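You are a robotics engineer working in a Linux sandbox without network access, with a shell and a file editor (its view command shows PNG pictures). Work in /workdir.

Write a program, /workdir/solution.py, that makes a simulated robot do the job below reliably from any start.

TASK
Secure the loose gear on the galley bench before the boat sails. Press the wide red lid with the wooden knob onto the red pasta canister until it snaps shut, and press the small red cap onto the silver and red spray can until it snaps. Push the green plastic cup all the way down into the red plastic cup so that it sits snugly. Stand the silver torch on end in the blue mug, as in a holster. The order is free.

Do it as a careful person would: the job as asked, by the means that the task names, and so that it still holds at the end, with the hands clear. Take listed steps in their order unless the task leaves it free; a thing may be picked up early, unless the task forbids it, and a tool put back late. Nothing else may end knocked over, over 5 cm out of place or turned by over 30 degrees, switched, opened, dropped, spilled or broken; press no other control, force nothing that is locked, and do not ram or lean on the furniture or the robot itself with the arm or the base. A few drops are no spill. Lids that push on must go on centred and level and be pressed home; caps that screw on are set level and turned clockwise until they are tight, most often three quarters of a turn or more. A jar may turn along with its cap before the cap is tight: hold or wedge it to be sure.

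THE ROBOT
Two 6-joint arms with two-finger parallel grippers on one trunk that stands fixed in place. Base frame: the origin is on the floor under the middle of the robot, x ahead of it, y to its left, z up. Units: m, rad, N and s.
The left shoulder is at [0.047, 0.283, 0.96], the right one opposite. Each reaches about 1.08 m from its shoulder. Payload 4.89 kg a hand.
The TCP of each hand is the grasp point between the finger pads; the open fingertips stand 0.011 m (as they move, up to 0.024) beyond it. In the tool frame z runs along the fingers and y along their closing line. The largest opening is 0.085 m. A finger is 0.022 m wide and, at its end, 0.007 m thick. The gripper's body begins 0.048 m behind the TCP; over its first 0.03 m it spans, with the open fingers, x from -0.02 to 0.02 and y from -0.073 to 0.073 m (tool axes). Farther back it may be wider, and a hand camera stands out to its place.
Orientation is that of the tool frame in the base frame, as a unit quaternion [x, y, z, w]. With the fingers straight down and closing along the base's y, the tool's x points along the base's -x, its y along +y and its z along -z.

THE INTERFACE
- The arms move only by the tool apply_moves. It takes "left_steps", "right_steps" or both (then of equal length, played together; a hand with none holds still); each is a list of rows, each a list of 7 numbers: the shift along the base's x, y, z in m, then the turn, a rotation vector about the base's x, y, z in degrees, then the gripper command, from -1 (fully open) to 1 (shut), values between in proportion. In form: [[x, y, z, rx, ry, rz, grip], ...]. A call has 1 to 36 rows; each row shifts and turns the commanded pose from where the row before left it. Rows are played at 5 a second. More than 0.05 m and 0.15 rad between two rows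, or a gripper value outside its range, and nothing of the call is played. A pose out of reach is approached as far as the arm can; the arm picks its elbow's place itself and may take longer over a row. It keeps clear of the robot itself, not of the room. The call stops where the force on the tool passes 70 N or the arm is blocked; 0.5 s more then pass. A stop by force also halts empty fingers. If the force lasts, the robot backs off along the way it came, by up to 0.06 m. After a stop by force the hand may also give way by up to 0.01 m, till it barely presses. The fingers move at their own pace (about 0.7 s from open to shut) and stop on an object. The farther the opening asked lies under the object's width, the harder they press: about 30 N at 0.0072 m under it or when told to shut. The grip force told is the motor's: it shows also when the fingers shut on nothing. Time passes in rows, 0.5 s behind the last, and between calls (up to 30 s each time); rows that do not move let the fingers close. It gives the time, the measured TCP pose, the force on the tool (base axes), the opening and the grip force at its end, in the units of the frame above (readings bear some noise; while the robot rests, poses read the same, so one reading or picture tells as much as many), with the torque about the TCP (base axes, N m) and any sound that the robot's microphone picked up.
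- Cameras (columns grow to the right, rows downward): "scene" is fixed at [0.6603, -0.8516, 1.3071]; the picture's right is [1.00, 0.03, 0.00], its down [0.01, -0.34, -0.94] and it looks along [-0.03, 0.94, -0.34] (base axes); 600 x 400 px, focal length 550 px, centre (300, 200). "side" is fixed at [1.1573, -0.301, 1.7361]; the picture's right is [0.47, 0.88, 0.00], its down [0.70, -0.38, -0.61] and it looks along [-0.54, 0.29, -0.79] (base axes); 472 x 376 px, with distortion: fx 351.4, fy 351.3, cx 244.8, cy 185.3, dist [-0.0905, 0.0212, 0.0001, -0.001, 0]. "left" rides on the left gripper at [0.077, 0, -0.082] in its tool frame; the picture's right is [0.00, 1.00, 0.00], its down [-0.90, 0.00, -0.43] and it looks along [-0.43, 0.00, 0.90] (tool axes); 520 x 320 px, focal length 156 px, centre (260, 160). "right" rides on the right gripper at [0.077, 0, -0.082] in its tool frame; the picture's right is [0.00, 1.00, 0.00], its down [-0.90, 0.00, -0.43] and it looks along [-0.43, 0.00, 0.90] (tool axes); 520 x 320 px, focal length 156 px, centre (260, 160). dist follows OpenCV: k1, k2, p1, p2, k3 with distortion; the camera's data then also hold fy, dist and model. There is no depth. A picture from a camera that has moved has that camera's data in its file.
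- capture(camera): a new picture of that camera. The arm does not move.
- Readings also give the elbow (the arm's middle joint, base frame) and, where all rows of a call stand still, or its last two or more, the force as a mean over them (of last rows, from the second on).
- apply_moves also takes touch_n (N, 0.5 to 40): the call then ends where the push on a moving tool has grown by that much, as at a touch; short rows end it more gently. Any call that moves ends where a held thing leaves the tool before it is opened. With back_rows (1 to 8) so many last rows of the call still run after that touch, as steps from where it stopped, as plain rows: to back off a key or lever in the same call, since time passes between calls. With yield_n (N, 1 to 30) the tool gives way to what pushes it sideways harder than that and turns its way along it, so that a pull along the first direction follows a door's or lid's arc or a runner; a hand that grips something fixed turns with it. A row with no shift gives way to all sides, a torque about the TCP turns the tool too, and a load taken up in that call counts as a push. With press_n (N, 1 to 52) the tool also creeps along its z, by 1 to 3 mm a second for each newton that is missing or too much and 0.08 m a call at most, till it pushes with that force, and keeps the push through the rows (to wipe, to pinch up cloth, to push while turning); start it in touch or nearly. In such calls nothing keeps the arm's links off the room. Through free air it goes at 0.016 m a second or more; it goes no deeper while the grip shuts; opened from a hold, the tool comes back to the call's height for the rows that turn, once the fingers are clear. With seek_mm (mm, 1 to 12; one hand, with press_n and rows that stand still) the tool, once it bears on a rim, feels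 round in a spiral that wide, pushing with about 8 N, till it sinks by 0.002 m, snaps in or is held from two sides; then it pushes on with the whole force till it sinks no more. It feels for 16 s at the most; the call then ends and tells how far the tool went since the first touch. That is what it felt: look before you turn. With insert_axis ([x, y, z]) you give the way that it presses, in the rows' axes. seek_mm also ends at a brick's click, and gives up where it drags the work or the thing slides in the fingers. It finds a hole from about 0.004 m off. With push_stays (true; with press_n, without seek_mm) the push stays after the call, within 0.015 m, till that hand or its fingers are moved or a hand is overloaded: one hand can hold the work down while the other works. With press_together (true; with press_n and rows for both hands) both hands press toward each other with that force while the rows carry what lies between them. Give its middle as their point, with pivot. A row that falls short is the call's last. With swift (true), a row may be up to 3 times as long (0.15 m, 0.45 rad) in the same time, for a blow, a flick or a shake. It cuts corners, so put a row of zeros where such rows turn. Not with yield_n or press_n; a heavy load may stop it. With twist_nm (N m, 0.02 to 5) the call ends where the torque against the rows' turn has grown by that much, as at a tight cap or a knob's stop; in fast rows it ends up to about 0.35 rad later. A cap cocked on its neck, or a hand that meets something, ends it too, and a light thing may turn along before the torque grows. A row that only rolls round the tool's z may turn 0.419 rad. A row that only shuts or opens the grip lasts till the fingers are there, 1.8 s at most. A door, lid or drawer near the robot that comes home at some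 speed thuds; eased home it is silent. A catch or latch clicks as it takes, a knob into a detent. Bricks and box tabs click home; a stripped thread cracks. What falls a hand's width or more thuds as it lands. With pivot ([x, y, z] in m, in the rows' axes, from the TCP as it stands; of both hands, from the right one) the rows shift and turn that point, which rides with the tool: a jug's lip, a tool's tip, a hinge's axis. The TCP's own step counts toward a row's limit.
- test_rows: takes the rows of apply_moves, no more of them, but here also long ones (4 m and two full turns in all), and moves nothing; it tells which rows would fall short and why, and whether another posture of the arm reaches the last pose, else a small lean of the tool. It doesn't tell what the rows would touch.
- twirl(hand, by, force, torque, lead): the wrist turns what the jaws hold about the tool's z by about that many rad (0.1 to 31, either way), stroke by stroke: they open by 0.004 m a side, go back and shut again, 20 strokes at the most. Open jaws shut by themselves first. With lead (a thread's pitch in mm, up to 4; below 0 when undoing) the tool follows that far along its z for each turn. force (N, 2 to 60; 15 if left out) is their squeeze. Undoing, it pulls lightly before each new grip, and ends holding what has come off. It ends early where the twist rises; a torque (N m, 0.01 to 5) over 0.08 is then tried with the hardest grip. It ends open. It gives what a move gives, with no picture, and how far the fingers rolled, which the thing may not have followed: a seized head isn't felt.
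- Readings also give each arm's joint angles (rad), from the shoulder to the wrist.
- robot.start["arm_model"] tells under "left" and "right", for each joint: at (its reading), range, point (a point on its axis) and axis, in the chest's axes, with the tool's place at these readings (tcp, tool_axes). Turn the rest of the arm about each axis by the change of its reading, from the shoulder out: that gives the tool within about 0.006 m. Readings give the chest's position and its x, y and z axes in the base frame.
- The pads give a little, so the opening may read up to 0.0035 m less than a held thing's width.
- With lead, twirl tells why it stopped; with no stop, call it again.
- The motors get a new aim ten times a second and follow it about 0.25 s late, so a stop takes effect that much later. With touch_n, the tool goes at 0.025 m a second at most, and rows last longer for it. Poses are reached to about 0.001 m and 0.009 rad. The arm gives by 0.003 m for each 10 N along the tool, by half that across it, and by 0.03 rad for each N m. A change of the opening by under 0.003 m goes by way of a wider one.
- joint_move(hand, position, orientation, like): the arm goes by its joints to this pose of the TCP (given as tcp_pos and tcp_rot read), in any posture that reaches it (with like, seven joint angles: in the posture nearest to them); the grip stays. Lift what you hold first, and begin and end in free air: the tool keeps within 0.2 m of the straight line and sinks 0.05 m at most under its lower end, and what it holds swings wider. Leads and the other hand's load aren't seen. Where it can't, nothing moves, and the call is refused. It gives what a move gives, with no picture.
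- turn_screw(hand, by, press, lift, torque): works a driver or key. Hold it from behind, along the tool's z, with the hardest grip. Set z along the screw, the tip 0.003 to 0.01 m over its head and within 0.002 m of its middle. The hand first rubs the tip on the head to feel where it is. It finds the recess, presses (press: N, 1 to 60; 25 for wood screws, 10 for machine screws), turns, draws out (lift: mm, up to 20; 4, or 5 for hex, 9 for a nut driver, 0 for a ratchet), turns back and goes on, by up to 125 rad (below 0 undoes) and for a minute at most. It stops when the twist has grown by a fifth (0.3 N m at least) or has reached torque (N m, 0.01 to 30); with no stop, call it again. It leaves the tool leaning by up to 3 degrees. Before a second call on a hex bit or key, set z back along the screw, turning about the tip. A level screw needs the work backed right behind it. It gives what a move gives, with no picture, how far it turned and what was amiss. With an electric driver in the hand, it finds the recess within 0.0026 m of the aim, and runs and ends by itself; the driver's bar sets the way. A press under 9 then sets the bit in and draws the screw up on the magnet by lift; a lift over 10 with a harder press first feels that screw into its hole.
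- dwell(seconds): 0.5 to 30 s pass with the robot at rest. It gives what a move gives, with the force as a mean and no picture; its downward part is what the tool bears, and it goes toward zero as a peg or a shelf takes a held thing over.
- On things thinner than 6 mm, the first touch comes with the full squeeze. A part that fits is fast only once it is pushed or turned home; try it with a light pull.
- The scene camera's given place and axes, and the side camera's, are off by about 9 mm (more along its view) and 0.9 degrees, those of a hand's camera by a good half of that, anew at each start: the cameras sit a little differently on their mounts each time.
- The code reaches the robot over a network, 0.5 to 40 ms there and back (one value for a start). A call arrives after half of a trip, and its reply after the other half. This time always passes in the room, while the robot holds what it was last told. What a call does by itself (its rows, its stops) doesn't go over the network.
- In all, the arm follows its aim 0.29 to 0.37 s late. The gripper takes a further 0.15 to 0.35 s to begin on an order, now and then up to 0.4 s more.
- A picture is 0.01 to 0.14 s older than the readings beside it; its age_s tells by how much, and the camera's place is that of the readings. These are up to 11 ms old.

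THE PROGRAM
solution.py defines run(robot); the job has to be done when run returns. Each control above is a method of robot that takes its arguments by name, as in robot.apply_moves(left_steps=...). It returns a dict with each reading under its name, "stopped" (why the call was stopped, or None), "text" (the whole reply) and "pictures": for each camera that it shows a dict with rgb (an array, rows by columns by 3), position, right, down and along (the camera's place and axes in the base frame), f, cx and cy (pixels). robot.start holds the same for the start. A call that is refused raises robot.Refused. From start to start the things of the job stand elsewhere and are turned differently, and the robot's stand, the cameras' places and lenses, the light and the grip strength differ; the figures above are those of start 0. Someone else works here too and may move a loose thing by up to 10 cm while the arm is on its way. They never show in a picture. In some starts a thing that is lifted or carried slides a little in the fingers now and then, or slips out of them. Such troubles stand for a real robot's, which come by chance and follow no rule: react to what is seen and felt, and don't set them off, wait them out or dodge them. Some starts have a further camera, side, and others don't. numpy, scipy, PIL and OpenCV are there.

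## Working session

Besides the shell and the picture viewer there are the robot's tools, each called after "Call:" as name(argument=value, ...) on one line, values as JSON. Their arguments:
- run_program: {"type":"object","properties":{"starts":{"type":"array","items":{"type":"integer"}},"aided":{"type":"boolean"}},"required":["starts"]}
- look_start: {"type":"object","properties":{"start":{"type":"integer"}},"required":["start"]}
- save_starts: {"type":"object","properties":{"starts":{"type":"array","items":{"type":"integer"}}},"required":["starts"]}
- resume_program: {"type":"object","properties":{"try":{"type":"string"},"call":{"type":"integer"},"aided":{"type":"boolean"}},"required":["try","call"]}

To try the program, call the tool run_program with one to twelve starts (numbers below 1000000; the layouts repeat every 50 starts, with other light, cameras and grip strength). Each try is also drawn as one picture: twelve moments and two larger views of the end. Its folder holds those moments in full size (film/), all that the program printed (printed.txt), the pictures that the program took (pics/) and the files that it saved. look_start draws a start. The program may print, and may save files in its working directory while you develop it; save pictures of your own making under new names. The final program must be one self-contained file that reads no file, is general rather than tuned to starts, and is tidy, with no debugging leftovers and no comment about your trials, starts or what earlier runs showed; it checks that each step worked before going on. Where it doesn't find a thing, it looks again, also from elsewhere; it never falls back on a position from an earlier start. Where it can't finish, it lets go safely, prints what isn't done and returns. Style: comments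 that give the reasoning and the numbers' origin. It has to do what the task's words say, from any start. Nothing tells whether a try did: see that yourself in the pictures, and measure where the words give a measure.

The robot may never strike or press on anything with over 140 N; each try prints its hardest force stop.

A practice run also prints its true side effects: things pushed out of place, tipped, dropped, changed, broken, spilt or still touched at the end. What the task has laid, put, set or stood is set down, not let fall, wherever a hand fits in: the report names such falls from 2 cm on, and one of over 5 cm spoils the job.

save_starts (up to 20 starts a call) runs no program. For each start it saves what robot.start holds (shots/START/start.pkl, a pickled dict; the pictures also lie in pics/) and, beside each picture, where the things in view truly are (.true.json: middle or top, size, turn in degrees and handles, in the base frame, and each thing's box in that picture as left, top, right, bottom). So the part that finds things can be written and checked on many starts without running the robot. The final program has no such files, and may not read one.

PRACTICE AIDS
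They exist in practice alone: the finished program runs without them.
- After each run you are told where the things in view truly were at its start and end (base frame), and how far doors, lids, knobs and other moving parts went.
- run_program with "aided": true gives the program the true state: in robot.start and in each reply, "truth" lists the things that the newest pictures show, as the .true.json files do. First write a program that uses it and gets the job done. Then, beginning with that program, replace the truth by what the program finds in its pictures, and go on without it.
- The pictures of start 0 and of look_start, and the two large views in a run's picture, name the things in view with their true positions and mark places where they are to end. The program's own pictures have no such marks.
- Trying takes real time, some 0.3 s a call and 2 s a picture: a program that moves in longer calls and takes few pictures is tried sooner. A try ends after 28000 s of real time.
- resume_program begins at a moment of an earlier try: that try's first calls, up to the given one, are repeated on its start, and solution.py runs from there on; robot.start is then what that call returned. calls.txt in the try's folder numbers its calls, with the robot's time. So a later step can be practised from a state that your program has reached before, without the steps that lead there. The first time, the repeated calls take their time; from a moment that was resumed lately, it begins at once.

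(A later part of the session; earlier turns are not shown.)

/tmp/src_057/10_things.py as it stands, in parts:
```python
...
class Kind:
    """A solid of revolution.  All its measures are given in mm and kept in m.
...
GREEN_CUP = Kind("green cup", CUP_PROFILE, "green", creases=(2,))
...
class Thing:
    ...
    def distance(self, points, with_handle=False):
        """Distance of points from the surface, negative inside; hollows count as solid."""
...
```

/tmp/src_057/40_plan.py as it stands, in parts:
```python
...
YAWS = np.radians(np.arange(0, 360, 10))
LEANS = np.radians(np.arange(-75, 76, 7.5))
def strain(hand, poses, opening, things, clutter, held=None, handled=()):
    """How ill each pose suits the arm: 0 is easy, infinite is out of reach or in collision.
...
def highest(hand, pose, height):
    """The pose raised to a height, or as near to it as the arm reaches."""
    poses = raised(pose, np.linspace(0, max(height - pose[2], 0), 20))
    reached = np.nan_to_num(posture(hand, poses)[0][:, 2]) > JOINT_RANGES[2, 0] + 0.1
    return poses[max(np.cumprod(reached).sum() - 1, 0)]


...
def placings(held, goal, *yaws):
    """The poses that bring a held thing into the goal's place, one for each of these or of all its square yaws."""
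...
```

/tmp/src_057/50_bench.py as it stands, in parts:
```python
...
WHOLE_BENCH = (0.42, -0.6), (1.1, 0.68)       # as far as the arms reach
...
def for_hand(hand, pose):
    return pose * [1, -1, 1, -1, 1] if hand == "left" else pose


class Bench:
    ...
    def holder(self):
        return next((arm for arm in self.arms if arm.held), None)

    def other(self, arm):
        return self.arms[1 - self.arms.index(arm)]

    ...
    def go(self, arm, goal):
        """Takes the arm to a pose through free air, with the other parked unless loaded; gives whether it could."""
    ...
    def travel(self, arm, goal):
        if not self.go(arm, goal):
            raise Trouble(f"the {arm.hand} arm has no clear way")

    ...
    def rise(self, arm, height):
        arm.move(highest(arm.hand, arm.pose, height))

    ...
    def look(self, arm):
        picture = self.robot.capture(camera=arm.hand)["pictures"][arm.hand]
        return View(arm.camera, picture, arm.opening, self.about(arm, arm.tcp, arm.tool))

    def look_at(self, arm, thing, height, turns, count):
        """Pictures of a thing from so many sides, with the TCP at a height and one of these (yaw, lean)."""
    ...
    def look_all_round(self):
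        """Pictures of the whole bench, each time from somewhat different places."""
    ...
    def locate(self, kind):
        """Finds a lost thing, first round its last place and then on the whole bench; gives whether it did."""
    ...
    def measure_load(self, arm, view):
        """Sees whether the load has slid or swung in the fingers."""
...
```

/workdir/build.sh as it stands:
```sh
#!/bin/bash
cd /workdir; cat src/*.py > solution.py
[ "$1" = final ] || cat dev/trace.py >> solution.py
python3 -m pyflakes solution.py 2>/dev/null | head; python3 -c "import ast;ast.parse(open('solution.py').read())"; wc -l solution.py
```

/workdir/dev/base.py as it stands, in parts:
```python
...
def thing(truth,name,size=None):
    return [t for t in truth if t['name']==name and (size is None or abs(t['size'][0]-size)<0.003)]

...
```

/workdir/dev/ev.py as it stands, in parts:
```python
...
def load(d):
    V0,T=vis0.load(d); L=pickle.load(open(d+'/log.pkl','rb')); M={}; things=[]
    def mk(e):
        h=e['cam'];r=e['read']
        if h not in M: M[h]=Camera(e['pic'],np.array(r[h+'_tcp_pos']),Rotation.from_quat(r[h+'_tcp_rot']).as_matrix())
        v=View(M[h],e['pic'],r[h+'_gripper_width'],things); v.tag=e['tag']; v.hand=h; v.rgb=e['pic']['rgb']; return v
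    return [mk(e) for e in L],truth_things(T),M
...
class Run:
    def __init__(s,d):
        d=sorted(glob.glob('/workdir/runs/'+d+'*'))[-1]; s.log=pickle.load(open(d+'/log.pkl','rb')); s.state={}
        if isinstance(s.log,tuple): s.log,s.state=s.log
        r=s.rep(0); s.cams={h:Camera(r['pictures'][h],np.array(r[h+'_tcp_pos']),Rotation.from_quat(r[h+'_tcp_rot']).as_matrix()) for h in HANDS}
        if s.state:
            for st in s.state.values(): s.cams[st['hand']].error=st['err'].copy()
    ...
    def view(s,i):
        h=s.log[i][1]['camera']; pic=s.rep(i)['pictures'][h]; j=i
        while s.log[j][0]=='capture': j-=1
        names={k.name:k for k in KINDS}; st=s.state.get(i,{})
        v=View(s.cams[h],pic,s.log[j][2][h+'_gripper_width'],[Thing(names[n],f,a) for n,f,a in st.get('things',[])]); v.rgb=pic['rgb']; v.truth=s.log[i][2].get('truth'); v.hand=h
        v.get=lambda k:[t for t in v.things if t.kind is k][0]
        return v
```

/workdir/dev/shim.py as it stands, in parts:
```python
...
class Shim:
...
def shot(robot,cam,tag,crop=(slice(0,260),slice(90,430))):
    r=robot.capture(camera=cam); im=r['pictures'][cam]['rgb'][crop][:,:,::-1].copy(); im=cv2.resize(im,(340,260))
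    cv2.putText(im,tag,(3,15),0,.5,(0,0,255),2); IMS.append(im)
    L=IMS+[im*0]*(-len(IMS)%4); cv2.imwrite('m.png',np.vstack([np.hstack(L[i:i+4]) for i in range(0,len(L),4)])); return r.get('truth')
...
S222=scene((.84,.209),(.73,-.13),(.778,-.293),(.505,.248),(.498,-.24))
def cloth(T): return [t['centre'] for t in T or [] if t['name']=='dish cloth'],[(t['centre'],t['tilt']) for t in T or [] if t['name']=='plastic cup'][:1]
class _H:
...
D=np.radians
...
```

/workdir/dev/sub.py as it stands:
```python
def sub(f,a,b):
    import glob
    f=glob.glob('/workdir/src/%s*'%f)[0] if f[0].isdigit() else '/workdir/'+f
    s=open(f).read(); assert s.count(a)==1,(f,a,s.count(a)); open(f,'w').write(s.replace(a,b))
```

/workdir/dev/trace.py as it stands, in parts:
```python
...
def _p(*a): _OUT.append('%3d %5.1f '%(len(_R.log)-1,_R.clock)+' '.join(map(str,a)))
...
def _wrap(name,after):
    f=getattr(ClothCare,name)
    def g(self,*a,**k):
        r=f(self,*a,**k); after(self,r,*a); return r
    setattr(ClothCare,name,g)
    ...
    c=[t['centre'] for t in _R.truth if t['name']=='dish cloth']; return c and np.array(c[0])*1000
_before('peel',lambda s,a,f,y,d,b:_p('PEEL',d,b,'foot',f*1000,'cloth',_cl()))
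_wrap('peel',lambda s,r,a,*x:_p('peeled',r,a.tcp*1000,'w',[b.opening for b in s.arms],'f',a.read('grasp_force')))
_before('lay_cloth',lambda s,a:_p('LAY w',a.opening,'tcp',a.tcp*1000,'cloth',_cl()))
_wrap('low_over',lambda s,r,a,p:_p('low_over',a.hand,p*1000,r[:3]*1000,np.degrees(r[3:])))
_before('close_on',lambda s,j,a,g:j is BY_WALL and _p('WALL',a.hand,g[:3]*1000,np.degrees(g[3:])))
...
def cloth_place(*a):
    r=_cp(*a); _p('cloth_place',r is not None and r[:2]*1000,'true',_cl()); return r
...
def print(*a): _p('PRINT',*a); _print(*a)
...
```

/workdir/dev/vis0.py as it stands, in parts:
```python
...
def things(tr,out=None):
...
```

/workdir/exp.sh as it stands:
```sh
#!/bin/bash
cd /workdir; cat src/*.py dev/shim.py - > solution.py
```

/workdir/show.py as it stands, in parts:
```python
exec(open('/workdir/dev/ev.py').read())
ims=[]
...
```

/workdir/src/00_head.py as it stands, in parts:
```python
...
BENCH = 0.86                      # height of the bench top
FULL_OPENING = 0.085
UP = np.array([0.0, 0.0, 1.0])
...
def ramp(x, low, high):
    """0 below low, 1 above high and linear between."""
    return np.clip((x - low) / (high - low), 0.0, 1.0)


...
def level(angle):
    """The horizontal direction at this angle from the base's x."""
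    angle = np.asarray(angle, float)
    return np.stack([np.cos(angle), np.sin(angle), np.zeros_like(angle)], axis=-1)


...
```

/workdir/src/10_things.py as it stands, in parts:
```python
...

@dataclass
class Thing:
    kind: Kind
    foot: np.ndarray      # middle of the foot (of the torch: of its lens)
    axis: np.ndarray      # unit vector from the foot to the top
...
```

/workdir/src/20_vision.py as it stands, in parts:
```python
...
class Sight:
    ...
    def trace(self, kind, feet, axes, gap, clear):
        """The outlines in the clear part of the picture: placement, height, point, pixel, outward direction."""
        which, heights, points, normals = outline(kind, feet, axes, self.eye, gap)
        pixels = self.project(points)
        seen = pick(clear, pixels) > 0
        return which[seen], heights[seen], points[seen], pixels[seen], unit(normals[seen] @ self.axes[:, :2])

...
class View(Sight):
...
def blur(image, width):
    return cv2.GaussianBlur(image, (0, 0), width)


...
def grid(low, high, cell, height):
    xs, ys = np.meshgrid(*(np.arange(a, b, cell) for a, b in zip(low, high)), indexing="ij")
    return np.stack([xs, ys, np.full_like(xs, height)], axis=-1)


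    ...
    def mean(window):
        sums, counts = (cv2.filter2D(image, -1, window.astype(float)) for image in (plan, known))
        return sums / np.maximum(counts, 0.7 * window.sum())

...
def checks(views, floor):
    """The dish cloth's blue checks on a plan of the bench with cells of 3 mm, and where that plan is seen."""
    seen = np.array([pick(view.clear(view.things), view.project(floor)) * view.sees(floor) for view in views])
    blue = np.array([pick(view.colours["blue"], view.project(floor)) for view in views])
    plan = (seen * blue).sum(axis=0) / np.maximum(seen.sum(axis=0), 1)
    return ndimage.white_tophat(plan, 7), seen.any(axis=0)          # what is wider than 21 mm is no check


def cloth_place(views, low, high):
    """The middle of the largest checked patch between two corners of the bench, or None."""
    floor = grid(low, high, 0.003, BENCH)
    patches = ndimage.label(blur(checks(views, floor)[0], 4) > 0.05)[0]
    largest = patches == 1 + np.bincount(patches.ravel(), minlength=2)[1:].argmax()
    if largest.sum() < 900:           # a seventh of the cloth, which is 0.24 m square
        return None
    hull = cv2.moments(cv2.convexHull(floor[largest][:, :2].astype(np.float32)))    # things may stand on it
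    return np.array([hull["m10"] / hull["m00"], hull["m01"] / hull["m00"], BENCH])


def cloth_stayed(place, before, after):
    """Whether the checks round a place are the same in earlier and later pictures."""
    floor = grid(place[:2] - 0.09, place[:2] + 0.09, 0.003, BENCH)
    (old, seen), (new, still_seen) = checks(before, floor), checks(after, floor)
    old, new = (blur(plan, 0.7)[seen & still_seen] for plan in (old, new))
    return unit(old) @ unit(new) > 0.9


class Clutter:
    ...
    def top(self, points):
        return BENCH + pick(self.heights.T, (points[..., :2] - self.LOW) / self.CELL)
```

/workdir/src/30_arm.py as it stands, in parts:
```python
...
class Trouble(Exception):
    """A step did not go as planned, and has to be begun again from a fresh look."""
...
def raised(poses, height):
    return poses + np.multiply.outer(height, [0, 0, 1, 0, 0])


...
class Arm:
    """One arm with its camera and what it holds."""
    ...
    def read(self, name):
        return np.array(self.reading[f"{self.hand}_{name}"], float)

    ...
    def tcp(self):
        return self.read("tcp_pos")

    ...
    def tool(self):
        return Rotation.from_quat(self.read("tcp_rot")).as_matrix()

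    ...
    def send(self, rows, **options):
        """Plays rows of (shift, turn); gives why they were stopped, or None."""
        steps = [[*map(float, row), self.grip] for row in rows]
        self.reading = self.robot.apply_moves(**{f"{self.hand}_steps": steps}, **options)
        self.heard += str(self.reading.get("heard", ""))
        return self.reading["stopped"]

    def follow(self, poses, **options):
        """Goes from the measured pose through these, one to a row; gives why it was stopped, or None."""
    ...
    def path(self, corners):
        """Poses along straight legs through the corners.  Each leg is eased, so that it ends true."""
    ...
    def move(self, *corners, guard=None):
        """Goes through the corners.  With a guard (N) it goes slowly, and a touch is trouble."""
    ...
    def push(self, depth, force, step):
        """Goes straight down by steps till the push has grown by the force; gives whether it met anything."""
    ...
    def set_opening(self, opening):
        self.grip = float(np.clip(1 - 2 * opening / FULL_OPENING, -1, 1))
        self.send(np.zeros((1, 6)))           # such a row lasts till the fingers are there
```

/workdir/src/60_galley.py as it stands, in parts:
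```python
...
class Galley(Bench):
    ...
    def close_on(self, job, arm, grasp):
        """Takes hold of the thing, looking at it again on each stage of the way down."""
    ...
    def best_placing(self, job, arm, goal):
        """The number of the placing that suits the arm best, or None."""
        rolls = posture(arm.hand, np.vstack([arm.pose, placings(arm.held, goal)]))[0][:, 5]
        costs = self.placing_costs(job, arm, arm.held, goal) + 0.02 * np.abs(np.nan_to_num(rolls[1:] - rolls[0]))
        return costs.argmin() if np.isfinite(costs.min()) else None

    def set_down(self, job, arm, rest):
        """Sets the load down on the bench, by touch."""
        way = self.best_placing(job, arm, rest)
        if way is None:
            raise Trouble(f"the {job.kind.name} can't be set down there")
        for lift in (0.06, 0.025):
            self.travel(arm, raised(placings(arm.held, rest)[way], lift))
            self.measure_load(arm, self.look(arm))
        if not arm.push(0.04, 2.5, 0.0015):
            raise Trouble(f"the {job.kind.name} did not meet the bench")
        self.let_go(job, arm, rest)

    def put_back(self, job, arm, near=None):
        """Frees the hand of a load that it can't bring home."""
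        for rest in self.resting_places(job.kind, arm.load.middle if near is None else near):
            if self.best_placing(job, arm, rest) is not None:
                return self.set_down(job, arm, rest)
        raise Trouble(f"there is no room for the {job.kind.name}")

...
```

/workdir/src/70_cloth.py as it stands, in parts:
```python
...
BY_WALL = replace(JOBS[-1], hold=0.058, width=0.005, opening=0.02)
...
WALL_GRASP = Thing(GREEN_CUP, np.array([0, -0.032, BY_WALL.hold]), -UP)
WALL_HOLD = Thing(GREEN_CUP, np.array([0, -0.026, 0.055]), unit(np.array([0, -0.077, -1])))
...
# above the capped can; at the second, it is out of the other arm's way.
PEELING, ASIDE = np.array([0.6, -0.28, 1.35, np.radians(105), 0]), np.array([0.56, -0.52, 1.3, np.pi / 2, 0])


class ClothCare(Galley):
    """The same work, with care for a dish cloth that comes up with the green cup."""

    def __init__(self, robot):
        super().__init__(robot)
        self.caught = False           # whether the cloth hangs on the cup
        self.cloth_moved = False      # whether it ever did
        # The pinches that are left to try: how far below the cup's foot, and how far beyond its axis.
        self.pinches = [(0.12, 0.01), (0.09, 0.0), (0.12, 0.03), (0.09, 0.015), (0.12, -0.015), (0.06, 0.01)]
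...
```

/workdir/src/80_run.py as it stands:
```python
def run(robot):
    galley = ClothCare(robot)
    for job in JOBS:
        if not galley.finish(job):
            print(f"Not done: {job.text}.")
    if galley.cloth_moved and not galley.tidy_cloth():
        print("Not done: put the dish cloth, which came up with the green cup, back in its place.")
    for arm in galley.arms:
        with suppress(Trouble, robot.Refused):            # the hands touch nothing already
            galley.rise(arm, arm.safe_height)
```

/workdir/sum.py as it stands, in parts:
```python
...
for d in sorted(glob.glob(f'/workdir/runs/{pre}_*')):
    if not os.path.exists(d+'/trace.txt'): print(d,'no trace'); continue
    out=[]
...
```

View /workdir/v/c.png

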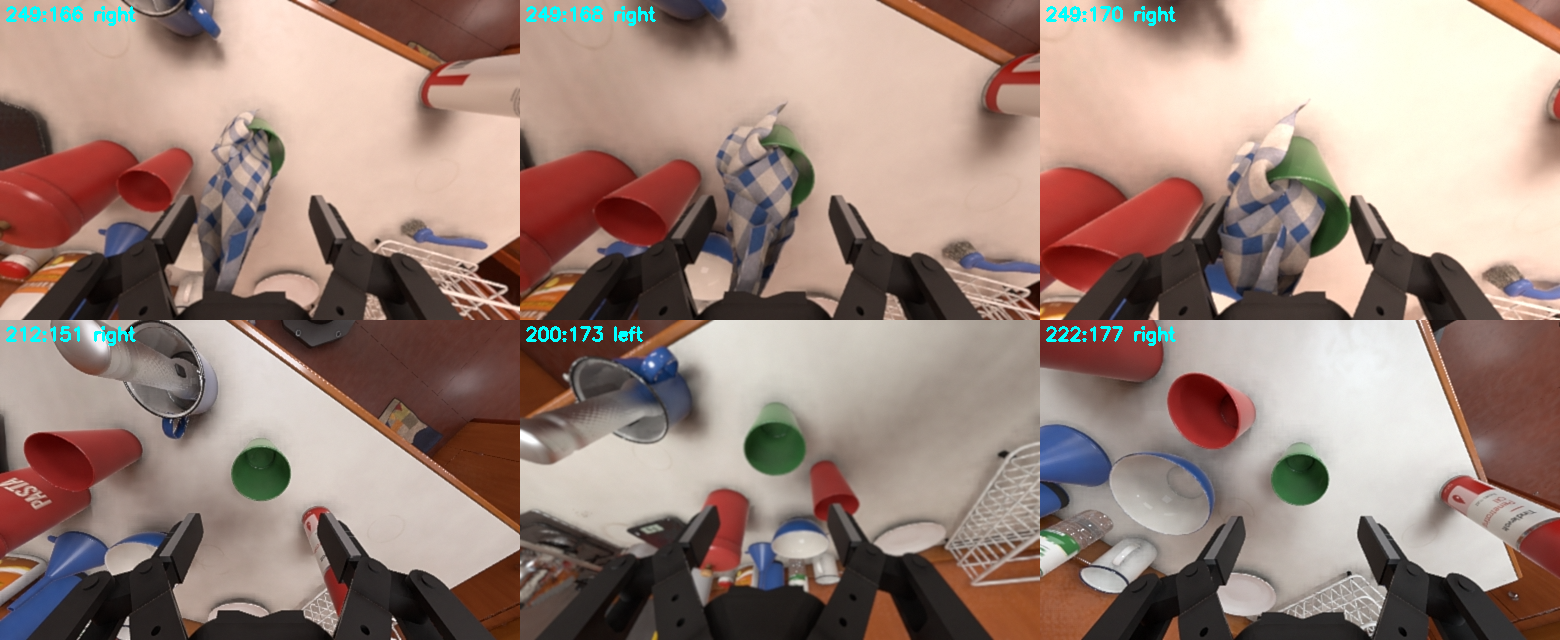

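```bash
cd /workdir; cat dev/ev.py | head -40; sed -n 1,30p dev/shim.py | cut -c1-220
cat > /tmp/home.py <<'E'
exec(open('/workdir/dev/ev.py').read())
import pickle
def place(views,low,high,z,how,thr=.05):
    floor=grid(low,high,.003,z); patches=ndimage.label(blur(checks(views,floor)[0],4)>thr)[0]
    l=patches==1+np.bincount(patches.ravel(),minlength=2)[1:].argmax(); P=floor[l][:,:2].astype(np.float32)
    if not len(P): return np.zeros(2)
    if how=='hull': h=cv2.moments(cv2.convexHull(P)); return np.array([h['m10'],h['m01']])/h['m00']
    if how=='rect': return np.array(cv2.minAreaRect(P)[0])
    if how=='size': return np.array(cv2.minAreaRect(P)[1])
    return P.mean(0)
np.set_printoptions(precision=0,suppress=True,linewidth=200)
for d in '071_start200 071_start207 071_start212 071_start222 071_start237 071_start242 071_start244 071_start249 070_start224'.split():
    R=Run(d); L,S=pickle.load(open('/workdir/runs/'+d+'/log.pkl','rb'))
    tr=[(i,t) for i,e in enumerate(L) for t in e[2].get('truth') or [] if t['name']=='dish cloth']; home=np.array(tr[0][1]['centre'][:2])
    caps=sorted(S); lines=open('/workdir/runs/'+d+'/trace.txt').read().split('\n')
    take=[int(l.split()[0]) for l in lines if 'TAKE green' in l][0]
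    near=[R.view(c) for c in caps if c>take][:3]; sv=[R.view(c) for c in caps if c<=22]
    for v in sv: v.things=near[0].things; v.camera.error=[S[c]['err'] for c in caps if c>22 and S[c]['hand']==S[[k for k in caps if k<=22][sv.index(v)]]['hand']][0]
    out=[(place(V,home-.2,home+.2,BENCH,h)-(home if h!='size' else 0))*1000 for V in (sv,near,sv+near) for h in ('hull','rect','size')]
    print(d,*out)
    ends=[int(l.split()[0]) for l in lines if 'cloth_place [' in l][1:]
    for e in ends:
        V=[R.view(c) for c in caps if c<=e][-2:]; t=[t for i,t in tr if i<=e][-1]; c=np.array(t['centre'][:2])
        if t['top_z']>.88 and t['top_z']<.92 and d[-3:] not in('200','212','222'): print('     heap',e,*[(place(V,c-.2,c+.2,BENCH+z,h)-c)*1000 for z in (0,.02) for h in ('hull','mean')])
print(tr[0])
E
python3 /tmp/home.py
```

```text
import sys,glob,pickle,time,copy,warnings,numpy as np
exec(''.join(open(f).read() for f in sorted(glob.glob('/workdir/src/*.py'))))
np.set_printoptions(precision=2,suppress=True,linewidth=200)
sys.path.insert(0,'/workdir/dev'); import vis0
K=dict(green=GREEN_CUP,canister=CANISTER,lid=LID,mug=MUG,red=RED_CUP,cap=CAP,can=CAN,torch=TORCH)
def truth_things(T): return {k:laid(TORCH,p,p[2]+np.pi) if k=='torch' else Thing(K[k],np.append(p[:2],BENCH),UP) for k,p in T.items()}
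def load(d):
    V0,T=vis0.load(d); L=pickle.load(open(d+'/log.pkl','rb')); M={}; things=[]
    def mk(e):
        h=e['cam'];r=e['read']
        if h not in M: M[h]=Camera(e['pic'],np.array(r[h+'_tcp_pos']),Rotation.from_quat(r[h+'_tcp_rot']).as_matrix())
        v=View(M[h],e['pic'],r[h+'_gripper_width'],things); v.tag=e['tag']; v.hand=h; v.rgb=e['pic']['rgb']; return v
    return [mk(e) for e in L],truth_things(T),M
def draw(v,things,sc=2,mask=False):
    im=v.rgb[:,:,::-1].copy()
    if mask: im[v.clear()==0,0]=150
    im=cv2.resize(im,None,fx=sc,fy=sc,interpolation=cv2.INTER_CUBIC)
    for t in things:
        P,uv,out=v.shows(t)
        for u in uv[::2]: cv2.circle(im,tuple(np.round((u+.5)*sc-.5).astype(int)),1,(0,255,0),-1)
    return im
class Run:
    def __init__(s,d):
        d=sorted(glob.glob('/workdir/runs/'+d+'*'))[-1]; s.log=pickle.load(open(d+'/log.pkl','rb')); s.state={}
        if isinstance(s.log,tuple): s.log,s.state=s.log
        r=s.rep(0); s.cams={h:Camera(r['pictures'][h],np.array(r[h+'_tcp_pos']),Rotation.from_quat(r[h+'_tcp_rot']).as_matrix()) for h in HANDS}
        if s.state:
            for st in s.state.values(): s.cams[st['hand']].error=st['err'].copy()
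    def rep(s,i):
        r=dict(s.log[i][2])
        if r.get('pictures'): r['pictures']={c:{**p,'rgb':cv2.imdecode(p['rgb'],1)} for c,p in r['pictures'].items()}
        return r
    def view(s,i):
        h=s.log[i][1]['camera']; pic=s.rep(i)['pictures'][h]; j=i
        while s.log[j][0]=='capture': j-=1
        names={k.name:k for k in KINDS}; st=s.state.get(i,{})
        v=View(s.cams[h],pic,s.log[j][2][h+'_gripper_width'],[Thing(names[n],f,a) for n,f,a in st.get('things',[])]); v.rgb=pic['rgb']; v.truth=s.log[i][2].get('truth'); v.hand=h
        v.get=lambda k:[t for t in v.things if t.kind is k][0]
        return v

# ======== experiment ========
np.set_printoptions(precision=3,suppress=True,linewidth=200)
class Shim:
    def __init__(s,robot):
        s.r=robot; s.Refused=robot.Refused; s.start=dict(robot.dwell(seconds=0.5)); s.start['pictures']={h:robot.capture(camera=h)['pictures'][h] for h in HANDS}
    def __getattr__(s,n): return getattr(s.r,n)
IMS=[]; CL=[None]
def shot(robot,cam,tag,crop=(slice(0,260),slice(90,430))):
    r=robot.capture(camera=cam); im=r['pictures'][cam]['rgb'][crop][:,:,::-1].copy(); im=cv2.resize(im,(340,260))
    cv2.putText(im,tag,(3,15),0,.5,(0,0,255),2); IMS.append(im)
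    L=IMS+[im*0]*(-len(IMS)%4); cv2.imwrite('m.png',np.vstack([np.hstack(L[i:i+4]) for i in range(0,len(L),4)])); return r.get('truth')
def balls_of(arm,poses,opening):
    b=np.vstack([HAND_BALLS,finger_balls(opening)]); _,w=posture(arm.hand,poses)
    c=np.concatenate([w,poses[:,None,:3]+b[:,:3]@tool_axes(poses).transpose(0,2,1)],axis=1)
    return c,np.append([WRIST_RADIUS]*w.shape[1],b[:,3])
def pin_pose(R,L,spot,things,op=0.0):
    poses=np.array([(*spot,BENCH,y,l) for y,l in product(YAWS,LEANS)]); T=tool_axes(poses)
    poses[:,:3]-=finger_reach(op)*T[...,2]+0.011*np.sign(poses[:,4:].round(3))*T[...,0]
    cost=0
    for lift in (0,.05):
        P=raised(poses,lift); cost=cost+strain(R.hand,P,op,things,CL[0])
        c,r=balls_of(R,P,op)
        for up in (0,.05):
            c2,r2=balls_of(L,raised(L.pose,up)[None],L.opening)
            gap=(np.linalg.norm(c[:,:,None]-c2[0],axis=-1)-r[:,None]-r2).min(axis=(1,2))
            cost=cost+np.where(gap>.005,3*ramp(gap,.05,0)**2,np.inf)
    cost+=.5*poses[:,4]**2
    i=cost.argmin(); return poses[i],cost[i]
def std(k,x,y): return Thing(k,np.array([x,y,BENCH]),UP)
071_start200 [-6.  7.] [-1.  8.] [261. 249.] [-8.  7.] [-2.  9.] [243. 258.] [-7.  8.] [-0. 10.] [246. 261.]
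071_start207 [-10.   6.] [-8.  7.] [252. 246.] [25.  2.] [20.  7.] [240. 183.] [-11.   6.] [-8.  7.] [252. 246.]
     heap 215 [-3. -3.] [-2. -2.] [-11.  -5.] [-11.  -3.]
     heap 230 [-2. -5.] [-3. -6.] [-11.  -4.] [-12.  -5.]
071_start212 [-6.  6.] [-1.  8.] [261. 249.] [10. 29.] [-0. 14.] [228. 280.] [-5.  7.] [2. 8.] [249. 267.]
071_start222 [-9.  7.] [-5.  9.] [249. 258.] [-8.  6.] [-9. 10.] [246. 249.] [-9.  8.] [-7. 10.] [255. 246.]
071_start237 [-8.  6.] [-4.  9.] [249. 261.] [-6.  7.] [ 1. 10.] [246. 264.] [-8.  6.] [-4.  8.] [261. 249.]
     heap 455 [  8. -15.] [ 10. -18.] [  2. -16.] [  2. -19.]
071_start242 [-5.  7.] [-0.  8.] [249. 261.] [-6.  7.] [-0.  8.] [249. 267.] [-5.  7.] [-0.  8.] [249. 267.]
     heap 188 [ 2. 13.] [ 2. 13.] [-6. 13.] [-6. 13.]
     heap 205 [ 3. 14.] [ 4. 14.] [-5. 14.] [-5. 14.]
     heap 222 [ 2. 14.] [ 2. 14.] [-6. 14.] [-6. 14.]
     heap 239 [ 3. 13.] [ 3. 12.] [-6. 12.] [-6. 11.]
     heap 256 [ 3. 12.] [ 3. 11.] [-5. 11.] [-5. 11.]
071_start244 [-7.  7.] [-2.  8.] [258. 249.] [5. 9.] [ 7. 12.] [243. 210.] [-7.  8.] [-2. 10.] [258. 246.]
     heap 243 [-3.  4.] [-2.  6.] [-4. -3.] [-4. -1.]
     heap 259 [2. 4.] [3. 2.] [-9.  4.] [-7.  3.]
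     heap 274 [-2. -3.] [-1. -4.] [-10.  -2.] [-9. -3.]
071_start249 [-7.  7.] [-2.  8.] [249. 264.] [3. 7.] [ 5. 10.] [213. 246.] [-7.  7.] [-2.  8.] [249. 264.]
070_start224 [-11.   7.] [-10.   8.] [249. 249.] [-5.  5.] [-10.   8.] [243. 243.] [-11.   8.] [-9.  8.] [249. 249.]
     heap 341 [7. 4.] [ 5. -1.] [-5.  0.] [-6. -4.]
     heap 356 [12.  1.] [10. -2.] [-0. -1.] [-1. -4.]
(2, {'name': 'dish cloth', 'centre': [0.84, 0.181, 0.862], 'corners': [[0.959, 0.068, 0.861], [0.959, 0.291, 0.861], [0.723, 0.3, 0.863], [0.722, 0.064, 0.861]], 'top_z': 0.882})
```

```bash
cd /workdir; ./exp.sh <<'E'
def run(robot):
    robot=Shim(robot); L,R=Arm(robot,'left'),Arm(robot,'right'); L.grip=R.grip=1.0; D=np.radians
    def s(tag):
        T=shot(robot,'right',tag,(slice(40,320),slice(90,430))); c=[t for t in T if t['name']=='dish cloth']; print(tag,R.tcp,R.opening,c and (c[0]['centre'],c[0]['top_z']))
    s('peeled')
    print(L.follow(L.path([for_hand('left',ASIDE)])),L.tcp)
    R.move(np.array([.6,.05,1.4,D(60),D(45)]),np.array([.72,.08,1.18,D(40),D(15)])); s('over')
    R.push(.28,3,.01); s('down')
    R.set_opening(.085); s('open'); R.move(raised(R.pose,.14)); s('up')
    for k in range(2):
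        R.send([(0,0,-.07,0,0,0),(0,)*6,(0,0,.07,0,0,0),(0,)*6]*3,swift=True); s('shaken')
    R.move(raised(R.pose,.12)); s('high')
    R.set_opening(0); s('shut'); R.set_opening(.085); s('open')
    R.move(R.pose+[-.12,0,0,0,0]); s('aside')
E
```

```text
(no output)
```

Call:
resume_program(try="071_start249", call=147, aided=true)

```text
start 249: the program ran to its end; ended at 354 s after 25 calls; force stops 0; side effects: dish cloth was pushed out of place; beaker is still touched; dish cloth is still touched; picture: runs/072_start249/film.png
truly, at the start (base frame, m): canister middle [0.854, -0.254, 0.927], turned 88.0 degrees; penetrating oil can middle [0.526, 0.241, 0.941], turned -174.0 degrees; plastic cup middle [0.872, 0.239, 0.911], turned 88.0 degrees; spare beaker top [0.802, -0.135, 0.864], turned -163.0 degrees; torch middle [0.597, 0.117, 0.882], turned 164.0 degrees; mug blue top [0.559, -0.16, 0.864], turned 65.0 degrees; enamel mug middle [0.565, -0.147, 0.9], turned 65.0 degrees; lid middle [0.66, 0.38, 0.883], turned -90.0 degrees; plastic cup middle [0.802, -0.135, 0.91], turned -163.0 degrees; lid middle [0.64, -0.36, 0.882], turned -90.0 degrees
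truly, at the end (base frame, m): canister middle [0.854, -0.254, 0.927], turned 88.0 degrees; penetrating oil can middle [0.526, 0.241, 0.941], turned -174.0 degrees; plastic cup middle [0.532, 0.519, 1.293], turned -44.0 degrees; spare beaker top [0.802, -0.135, 0.864], turned -163.0 degrees; torch middle [0.555, -0.159, 0.946], turned -24.0 degrees; mug blue top [0.559, -0.16, 0.864], turned 65.0 degrees; dish cloth middle [0.618, 0.074, 1.062]; lid middle [0.526, 0.241, 1.013], turned -99.0 degrees; enamel mug middle [0.565, -0.147, 0.9], turned 65.0 degrees; plastic cup middle [0.802, -0.135, 0.91], turned -163.0 degrees; lid middle [0.854, -0.254, 1.003], turned -167.0 degrees
truly, parts that move: top drawer unit drawer slides from 0 (shut) to 475 (open) mm: 0 at the start, 0 to 0 on the way, 0 at the end; spray bottle trigger turns from 0 (shut) to 20 (open) degrees: -0 at the start, -0 to -0 on the way, -0 at the end; kitchen scale tare button slides from 0 (shut) to 2 (open) mm: -0 at the start, -0 to -0 on the way, -0 at the end; second drawer unit drawer slides from 0 (shut) to 475 (open) mm: 0 at the start, 0 to 0 on the way, 0 at the end; third drawer unit drawer slides from 0 (shut) to 475 (open) mm: 0 at the start, 0 to 0 on the way, 0 at the end; pan locker door turns from 0 (shut) to 108 (open) degrees: 0 at the start, 0 to 0 on the way, 0 at the end
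peeled [0.524 0.092 1.501] 0.0064 ([0.523, 0.092, 1.509], 1.539)
None [0.561 0.52  1.299]
over [0.718 0.08  1.181] 0.0056 ([0.727, 0.089, 1.183], 1.24)
down [0.721 0.08  0.899] 0.0056 ([0.732, 0.091, 0.903], 0.958)
open [0.72  0.08  0.899] 0.085 ([0.734, 0.103, 0.895], 0.955)
up [0.721 0.08  1.037] 0.085 ([0.74, 0.072, 0.964], 1.093)
shaken [0.719 0.083 1.037] 0.085 ([0.741, 0.076, 0.959], 1.092)
shaken [0.72  0.084 1.034] 0.085 ([0.741, 0.078, 0.955], 1.09)
high [0.717 0.079 1.159] 0.085 ([0.729, 0.067, 1.066], 1.214)
shut [0.717 0.079 1.159] 0.0034 ([0.722, 0.081, 1.07], 1.214)
open [0.717 0.079 1.158] 0.085 ([0.724, 0.073, 1.064], 1.214)
aside [0.602 0.081 1.156] 0.085 ([0.618, 0.074, 1.062], 1.212)
```

View /workdir/runs/072_start249/m.png

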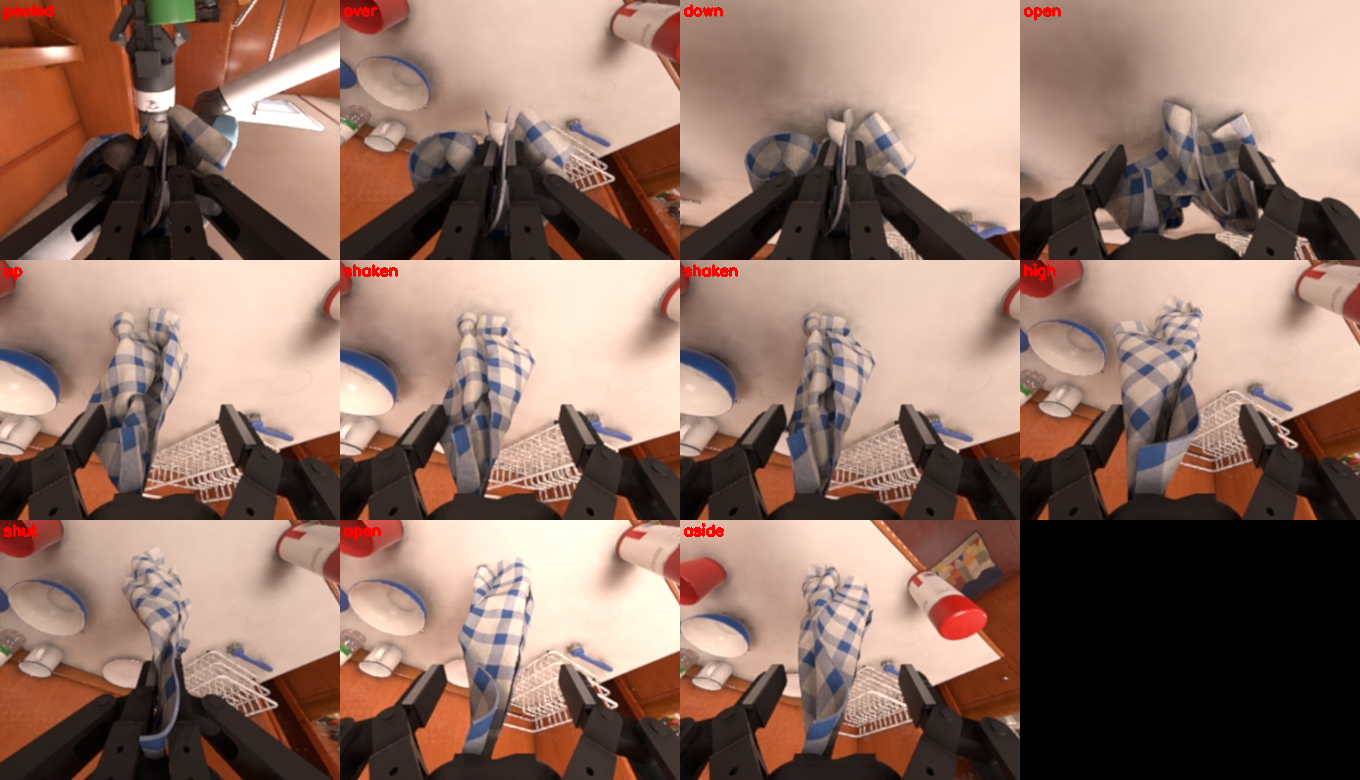

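```bash
cd /workdir; python3 - <<'E'
exec(open('/workdir/dev/sub.py').read())
sub('20','''def cloth_place(views, low, high):
    """The middle of the largest checked patch between two corners of the bench, or None."""
    floor = grid(low, high, 0.003, BENCH)
    patches = ndimage.label(blur(checks(views, floor)[0], 4) > 0.05)[0]
''','''def cloth_place(views, low, high, clutter=None):
    """The middle of the largest checked patch between two corners of the bench, or None.

    Given the clutter, it seeks a heap 0.02 m high on what was free before: the bowl's rim is blue too.
    """
    floor = grid(low, high, 0.003, BENCH + 0.02 if clutter else BENCH)
    free = clutter.top(floor) < BENCH + 0.02 if clutter else 1
    patches = ndimage.label(blur(checks(views, floor)[0] * free, 4) > 0.05)[0]
''')
sub('10','''

@dataclass
class Thing:''','''HEAP = Kind("dish cloth", [(0, 60), (40, 60)], "blue")            # the room it takes once it has been lifted


@dataclass
class Thing:''')
sub('60','''        """Sets the load down on the bench, by touch."""
        way = self.best_placing(job, arm, rest)
        if way is None:
            raise Trouble(f"the {job.kind.name} can't be set down there")
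        for lift in (0.06, 0.025):
            self.travel(arm, raised(placings(arm.held, rest)[way], lift))
            self.measure_load(arm, self.look(arm))
        if not arm.push''','''        """Carries the load to a resting place and sets it down there."""
        way = self.best_placing(job, arm, rest)
        if way is None:
            raise Trouble(f"the {job.kind.name} can't be set down there")
        for lift in (0.06, 0.025):
            self.travel(arm, raised(placings(arm.held, rest)[way], lift))
            self.measure_load(arm, self.look(arm))
        self.lower(job, arm, rest)

    def lower(self, job, arm, rest):
        """Lowers the load the last 0.025 m onto the bench, by touch."""
        if not arm.push''')
s=open('/workdir/src/70_cloth.py').read()
a=s.index('class ClothCare')
s=s[:a]+'''# Where to pinch the hanging cloth: how far below the cup's foot, and how far beyond its axis.  The
# shallow ones come first, as cloth that reaches the palm can get stuck between the finger links.
PINCHES = [(0.11, -0.02), (0.09, -0.01), (0.11, -0.005), (0.08, 0.0), (0.11, 0.01), (0.09, 0.025), (0.06, 0.01)]


def pinched(arm):
    """Whether the shut fingers have cloth between them: one layer reads 0.0013 m, none under 0.0004."""
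    return arm.opening > 0.0008


class ClothCare(Galley):
    """The same work, with care for a dish cloth that comes up with the green cup."""

    def __init__(self, robot):
        super().__init__(robot)
        self.caught = False           # whether the cloth hangs on the cup
        self.heap = None              # once it has been disturbed: where it was left
        self.pinches = list(PINCHES)  # those that are left to try

    @property
    def near_arm(self):
        return self.arms[int(self.cloth[1] < 0)]

    def take(self, job, arm, grasp):
        """A cup that brings the cloth along goes straight back, before that folds up under it."""
        super().take(job, arm, grasp)
        cup = Thing(job.kind, np.append(arm.load.foot[:2], BENCH), UP)
        on_cloth = self.cloth is not None and self.heap is None and np.linalg.norm(cup.foot - self.cloth) < 0.12
        if job.kind is GREEN_CUP and on_cloth and not cloth_stayed(cup.foot, self.views[job.kind], [self.look(arm)]):
            self.caught, self.heap = True, self.cloth
        if self.caught and self.pinches:
            if arm.load.upright and self.wall_grasp(cup) is not None:
                self.lower(job, arm, cup)
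            raise Trouble("the dish cloth has caught on the green cup")

    def do(self, job):
        if self.caught and self.pinches:
            self.take_by_wall(job)
        if self.holder and self.holder.width == BY_WALL.width:
            self.free_cup(self.holder)
        return super().do(job)

    def resting_places(self, kind, near):
        """A cup keeps clear of the freed cloth, and of the place that this is to go back to."""
        taken = [self.cloth, self.heap] if kind is GREEN_CUP and self.heap is not None and not self.caught else []
        return (rest for rest in super().resting_places(kind, near)
                if all(np.linalg.norm(rest.foot - place) > 0.15 for place in taken))

    def placing_costs(self, job, arm, held, goal):
        """A hand that holds the cup by its wall is partly inside it, and needn't keep clear of it."""
        if held is arm.held and arm.width == BY_WALL.width:
            return sum(self.costs(arm, raised(placings(held, goal), lift)) for lift in (0, 0.06))
        return super().placing_costs(job, arm, held, goal)

    def let_go(self, job, arm, thing):
        """Let go of, the cup's wall slopes again: the outer finger must make way for its rim."""
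        if arm.width == BY_WALL.width:
            job = BY_WALL
            arm.set_opening(job.opening)
            arm.move(arm.pose + np.append(0.006 * arm.tool[:, 1], [0, 0]))
        super().let_go(job, arm, thing)

    def wall_grasp(self, cup):
        """The easiest pose with the standing cup's wall between the near arm's fingers, or None."""
        others = [thing for thing in self.things.values() if thing.kind is not GREEN_CUP]
        poses = placings(WALL_GRASP, Thing(GREEN_CUP, cup.foot, UP))
        costs = sum(strain(self.near_arm.hand, raised(poses, lift), BY_WALL.opening, others, self.clutter)
                    for lift in (0, 0.07, 0.14))
        costs += sum(np.linalg.norm((poses - failed)[:, :3], axis=1) < 0.02 for failed in self.failed)
        return poses[costs.argmin()] if cup.upright and np.isfinite(costs.min()) else None

    def take_by_wall(self, job):
        """Where the cup doesn't stand right for that, the usual grasp first brings it to a better place."""
        arm = self.holder
        if arm and arm.width != BY_WALL.width:
            for rest in self.resting_places(GREEN_CUP, arm.load.foot):
                if self.wall_grasp(rest) is not None and self.best_placing(job, arm, rest) is not None:
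                    self.set_down(job, arm, rest)
                    break
        if not self.holder and self.locate(GREEN_CUP):
            arm, grasp = self.near_arm, self.wall_grasp(self.things[GREEN_CUP])
            if grasp is not None:
                self.close_on(BY_WALL, arm, grasp)
                arm.held = WALL_HOLD

    def free_cup(self, arm):
        """Has the other hand peel the cloth off and lay it down, then stands the cup where both arms reach it."""
        helper, stuck = self.other(arm), False
        if self.caught and self.pinches:
            self.travel(arm, for_hand(arm.hand, PEELING))
        while self.caught and self.pinches:
            self.measure_load(arm, self.look(arm))
            if self.peel(helper, arm.load.foot, *self.pinches.pop(0)):
                self.caught = False
                arm.follow(arm.path([for_hand(arm.hand, ASIDE)]))
                stuck = not self.lay_cloth(helper)
        try:
            if stuck:
                helper.held = HANGING
                self.travel(helper, for_hand(helper.hand, ASIDE))
            self.put_back(BY_WALL, arm, near=np.array([0.7, 0, BENCH]))
            if stuck:
                self.free_hand(helper)
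        finally:
            helper.held = None

    def free_hand(self, arm):
        """Has the other hand peel off a cloth that is stuck in this one, as off the cup."""
        self.travel(arm, for_hand(arm.hand, PEELING))
        if any(self.peel(self.other(arm), arm.load.foot + 0.1 * UP, *pinch) for pinch in PINCHES):
            arm.held = None
            self.lay_cloth(self.other(arm))

    def peel(self, arm, foot, down, beyond):
        """Pinches the cloth below the cup's foot and draws it up; gives whether it came off in the fingers."""
        yaw = self.other(arm).pose[3] + np.pi

        def beside(out, up):
            """The hand faces the cup.  Below it, it points down a little, which keeps the wrist up."""
            return np.array([*(foot - out * level(yaw) + up * UP), yaw, np.radians(70 + 20 * ramp(up, -0.06, 0))])

        def draw_out():
            """Gives whether the cloth came taut."""
            return arm.follow(arm.path([beside(0.2, arm.tcp[2] - foot[2])]), touch_n=4) is not None

        touching = 0.052              # the foot's radius and the fingertips' reach
        arm.set_opening(FULL_OPENING)
        self.travel(arm, beside(0.16, -down))
        with suppress(Trouble):
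            arm.move(beside(-beyond, -down), guard=8)
            arm.set_opening(0)
            if pinched(arm):
                arm.move(beside(0.6 * down, -0.06), beside(max(0.8 * down, 0.07), -0.005), guard=40)
                draw_out()
                # The cloth swings round the foot's edge, and then takes some 0.13 m and 30 N to peel off.
                length = (foot - arm.tcp) @ level(yaw) - touching
                rising = [beside(np.interp(up, (0.17, 0.3), (0.085, 0.13)), up)       # clear of the other hand
                          for up in (0.85 * length, 0.17, length + 0.16)]
                arm.move(beside(max(touching + 0.65 * length, 0.085), 0.6 * length), *rising, guard=40)
                # The hand then ends farther from the foot than the cloth is long.
                if not draw_out() and pinched(arm):
                    return True
        arm.set_opening(FULL_OPENING)
        arm.move(beside(0.2, arm.tcp[2] - foot[2]))
        return False

    def low_over(self, arm, place):
        """The easiest pose for pinching the cloth or laying it down at a place, with steep fingers, or None."""
        poses = np.array([(*(place + 0.04 * UP), yaw, lean) for yaw, lean in product(YAWS, LEANS) if abs(lean) < 0.55])
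        costs = sum(self.costs(arm, raised(poses, lift), 0.06) for lift in (0, 0.08, 0.16))
        costs += 3 * poses[:, 4] ** 2 - 0.1 * np.cos(poses[:, 3] - arm.pose[3])
        return poses[costs.argmin()] if np.isfinite(costs.min()) else None

    def lay_cloth(self, arm):
        """Lays the pinched cloth where it lay, or as near there as this arm gets; gives whether the hand is rid of it."""
        for place in chain([self.cloth], (rest.foot for rest in self.resting_places(HEAP, self.cloth))):
            pose = self.low_over(arm, place)
            if pose is not None and self.go(arm, highest(arm.hand, pose, arm.tcp[2])):
                self.heap = place
                arm.push(arm.tcp[2] - pose[2], 3, 0.01)
                break
        arm.set_opening(0.06)
        self.rise(arm, arm.safe_height)
        arm.set_opening(0)
        stuck = pinched(arm)
        arm.set_opening(0.06)
        return not stuck

    def find_heap(self, arm):
        """Seeks the cloth round where it was left, and then on the whole bench."""
        views = self.look_at(arm, Thing(HEAP, self.heap, UP), BENCH + 0.26, [(0, 0.2), (-1.5, 0.2), (1.5, 0.2)], 2)
        place = cloth_place(views, self.heap[:2] - 0.25, self.heap[:2] + 0.25, self.clutter) if views else None
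        return cloth_place(self.look_all_round(), *WHOLE_BENCH, self.clutter) if place is None else place

    def tidy_cloth(self):
        """Shifts the cloth till its middle looks within 0.015 m of where it was, or at last 0.035; gives whether so."""
        arm = self.near_arm
        for near_enough in (0.015, 0.015, 0.02, 0.025, 0.035, 0.035):
            with suppress(Trouble, self.robot.Refused):
                arm.set_opening(0.06)
                self.rise(arm, arm.safe_height)
                place = self.find_heap(arm)
                if place is not None and np.linalg.norm(place - self.cloth) < near_enough:
                    return True
                # Still caught on the cup, it would pull that over.
                cup = self.things.get(GREEN_CUP)
                if place is None or self.caught and (cup is None or cup.distance(place) < 0.15):
                    return False
                self.heap = place
                for picker in (arm, self.other(arm)):
                    pose = self.low_over(picker, place)
                    if pose is not None and self.go(picker, raised(pose, 0.08)):
                        self.shift_cloth(picker)
                        break
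        return False

    def shift_cloth(self, arm):
        """Pinches up the heap below the hand, and takes it toward its old place."""
        arm.set_opening(0.06)
        arm.push(0.12, 3, 0.004)
        self.rise(arm, arm.tcp[2] + 0.007)                # the fingertips reach farther as they shut
        arm.set_opening(0)
        self.rise(arm, BENCH + 0.08)
        if pinched(arm):
            self.lay_cloth(arm)


'''
s=s.replace('''np.array([0.56, -0.52, 1.3, np.pi / 2, 0])


''','''np.array([0.56, -0.52, 1.3, np.pi / 2, 0])
HANGING = Thing(HEAP, np.array([0, 0, 0.14]), -UP)        # a cloth that is stuck at the palm, in the tool frame
''')
open('/workdir/src/70_cloth.py','w').write(s)
sub('80','galley.cloth_moved and','galley.heap is not None and')
t=open('/workdir/dev/trace.py').read()
t=t.replace("lambda s,a,f,y,d,b:_p('PEEL'","lambda s,a,f,d,b:_p('PEEL'").replace("_wrap('low_over',lambda s,r,a,p:_p(","_wrap('lay_cloth',lambda s,r,a:_p('laid',r,a.hand,a.tcp*1000,np.degrees(a.pose[3:])))\n_wrap('low_over',lambda s,r,a,p:r is not None and _p(")
open('/workdir/dev/trace.py','w').write(t)
E
./build.sh; awk 'length>120' src/*.py; sed -n 1,25p src/70_cloth.py
```

```text
1803 solution.py
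        """Lays the pinched cloth where it lay, or as near there as this arm gets; gives whether the hand is rid of it."""
# ---------------------------------------------------------------- the dish cloth
#
# The cloth can catch on the foot of a cup that stands on it, and come up with it.  It then holds
# fast against a straight pull, but peels off when it is drawn up along the wall.  That would swing
# a cup held across its rim, so meanwhile it is held by its wall, with the palm just over the rim.

BY_WALL = replace(JOBS[-1], hold=0.058, width=0.005, opening=0.02)
# The cup in the tool frame: with its wall between the open fingers, and once they have set that sloping wall upright.
WALL_GRASP = Thing(GREEN_CUP, np.array([0, -0.032, BY_WALL.hold]), -UP)
WALL_HOLD = Thing(GREEN_CUP, np.array([0, -0.026, 0.055]), unit(np.array([0, -0.077, -1])))
# Poses of a right hand with the cup.  At the first, the cloth and both hands are over the bench and
# above the capped can; at the second, it is out of the other arm's way.
PEELING, ASIDE = np.array([0.6, -0.28, 1.35, np.radians(105), 0]), np.array([0.56, -0.52, 1.3, np.pi / 2, 0])
HANGING = Thing(HEAP, np.array([0, 0, 0.14]), -UP)        # a cloth that is stuck at the palm, in the tool frame
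# Where to pinch the hanging cloth: how far below the cup's foot, and how far beyond its axis.  The
# shallow ones come first, as cloth that reaches the palm can get stuck between the finger links.
PINCHES = [(0.11, -0.02), (0.09, -0.01), (0.11, -0.005), (0.08, 0.0), (0.11, 0.01), (0.09, 0.025), (0.06, 0.01)]


def pinched(arm):
    """Whether the shut fingers have cloth between them: one layer reads 0.0013 m, none under 0.0004."""
    return arm.opening > 0.0008


class ClothCare(Galley):
```

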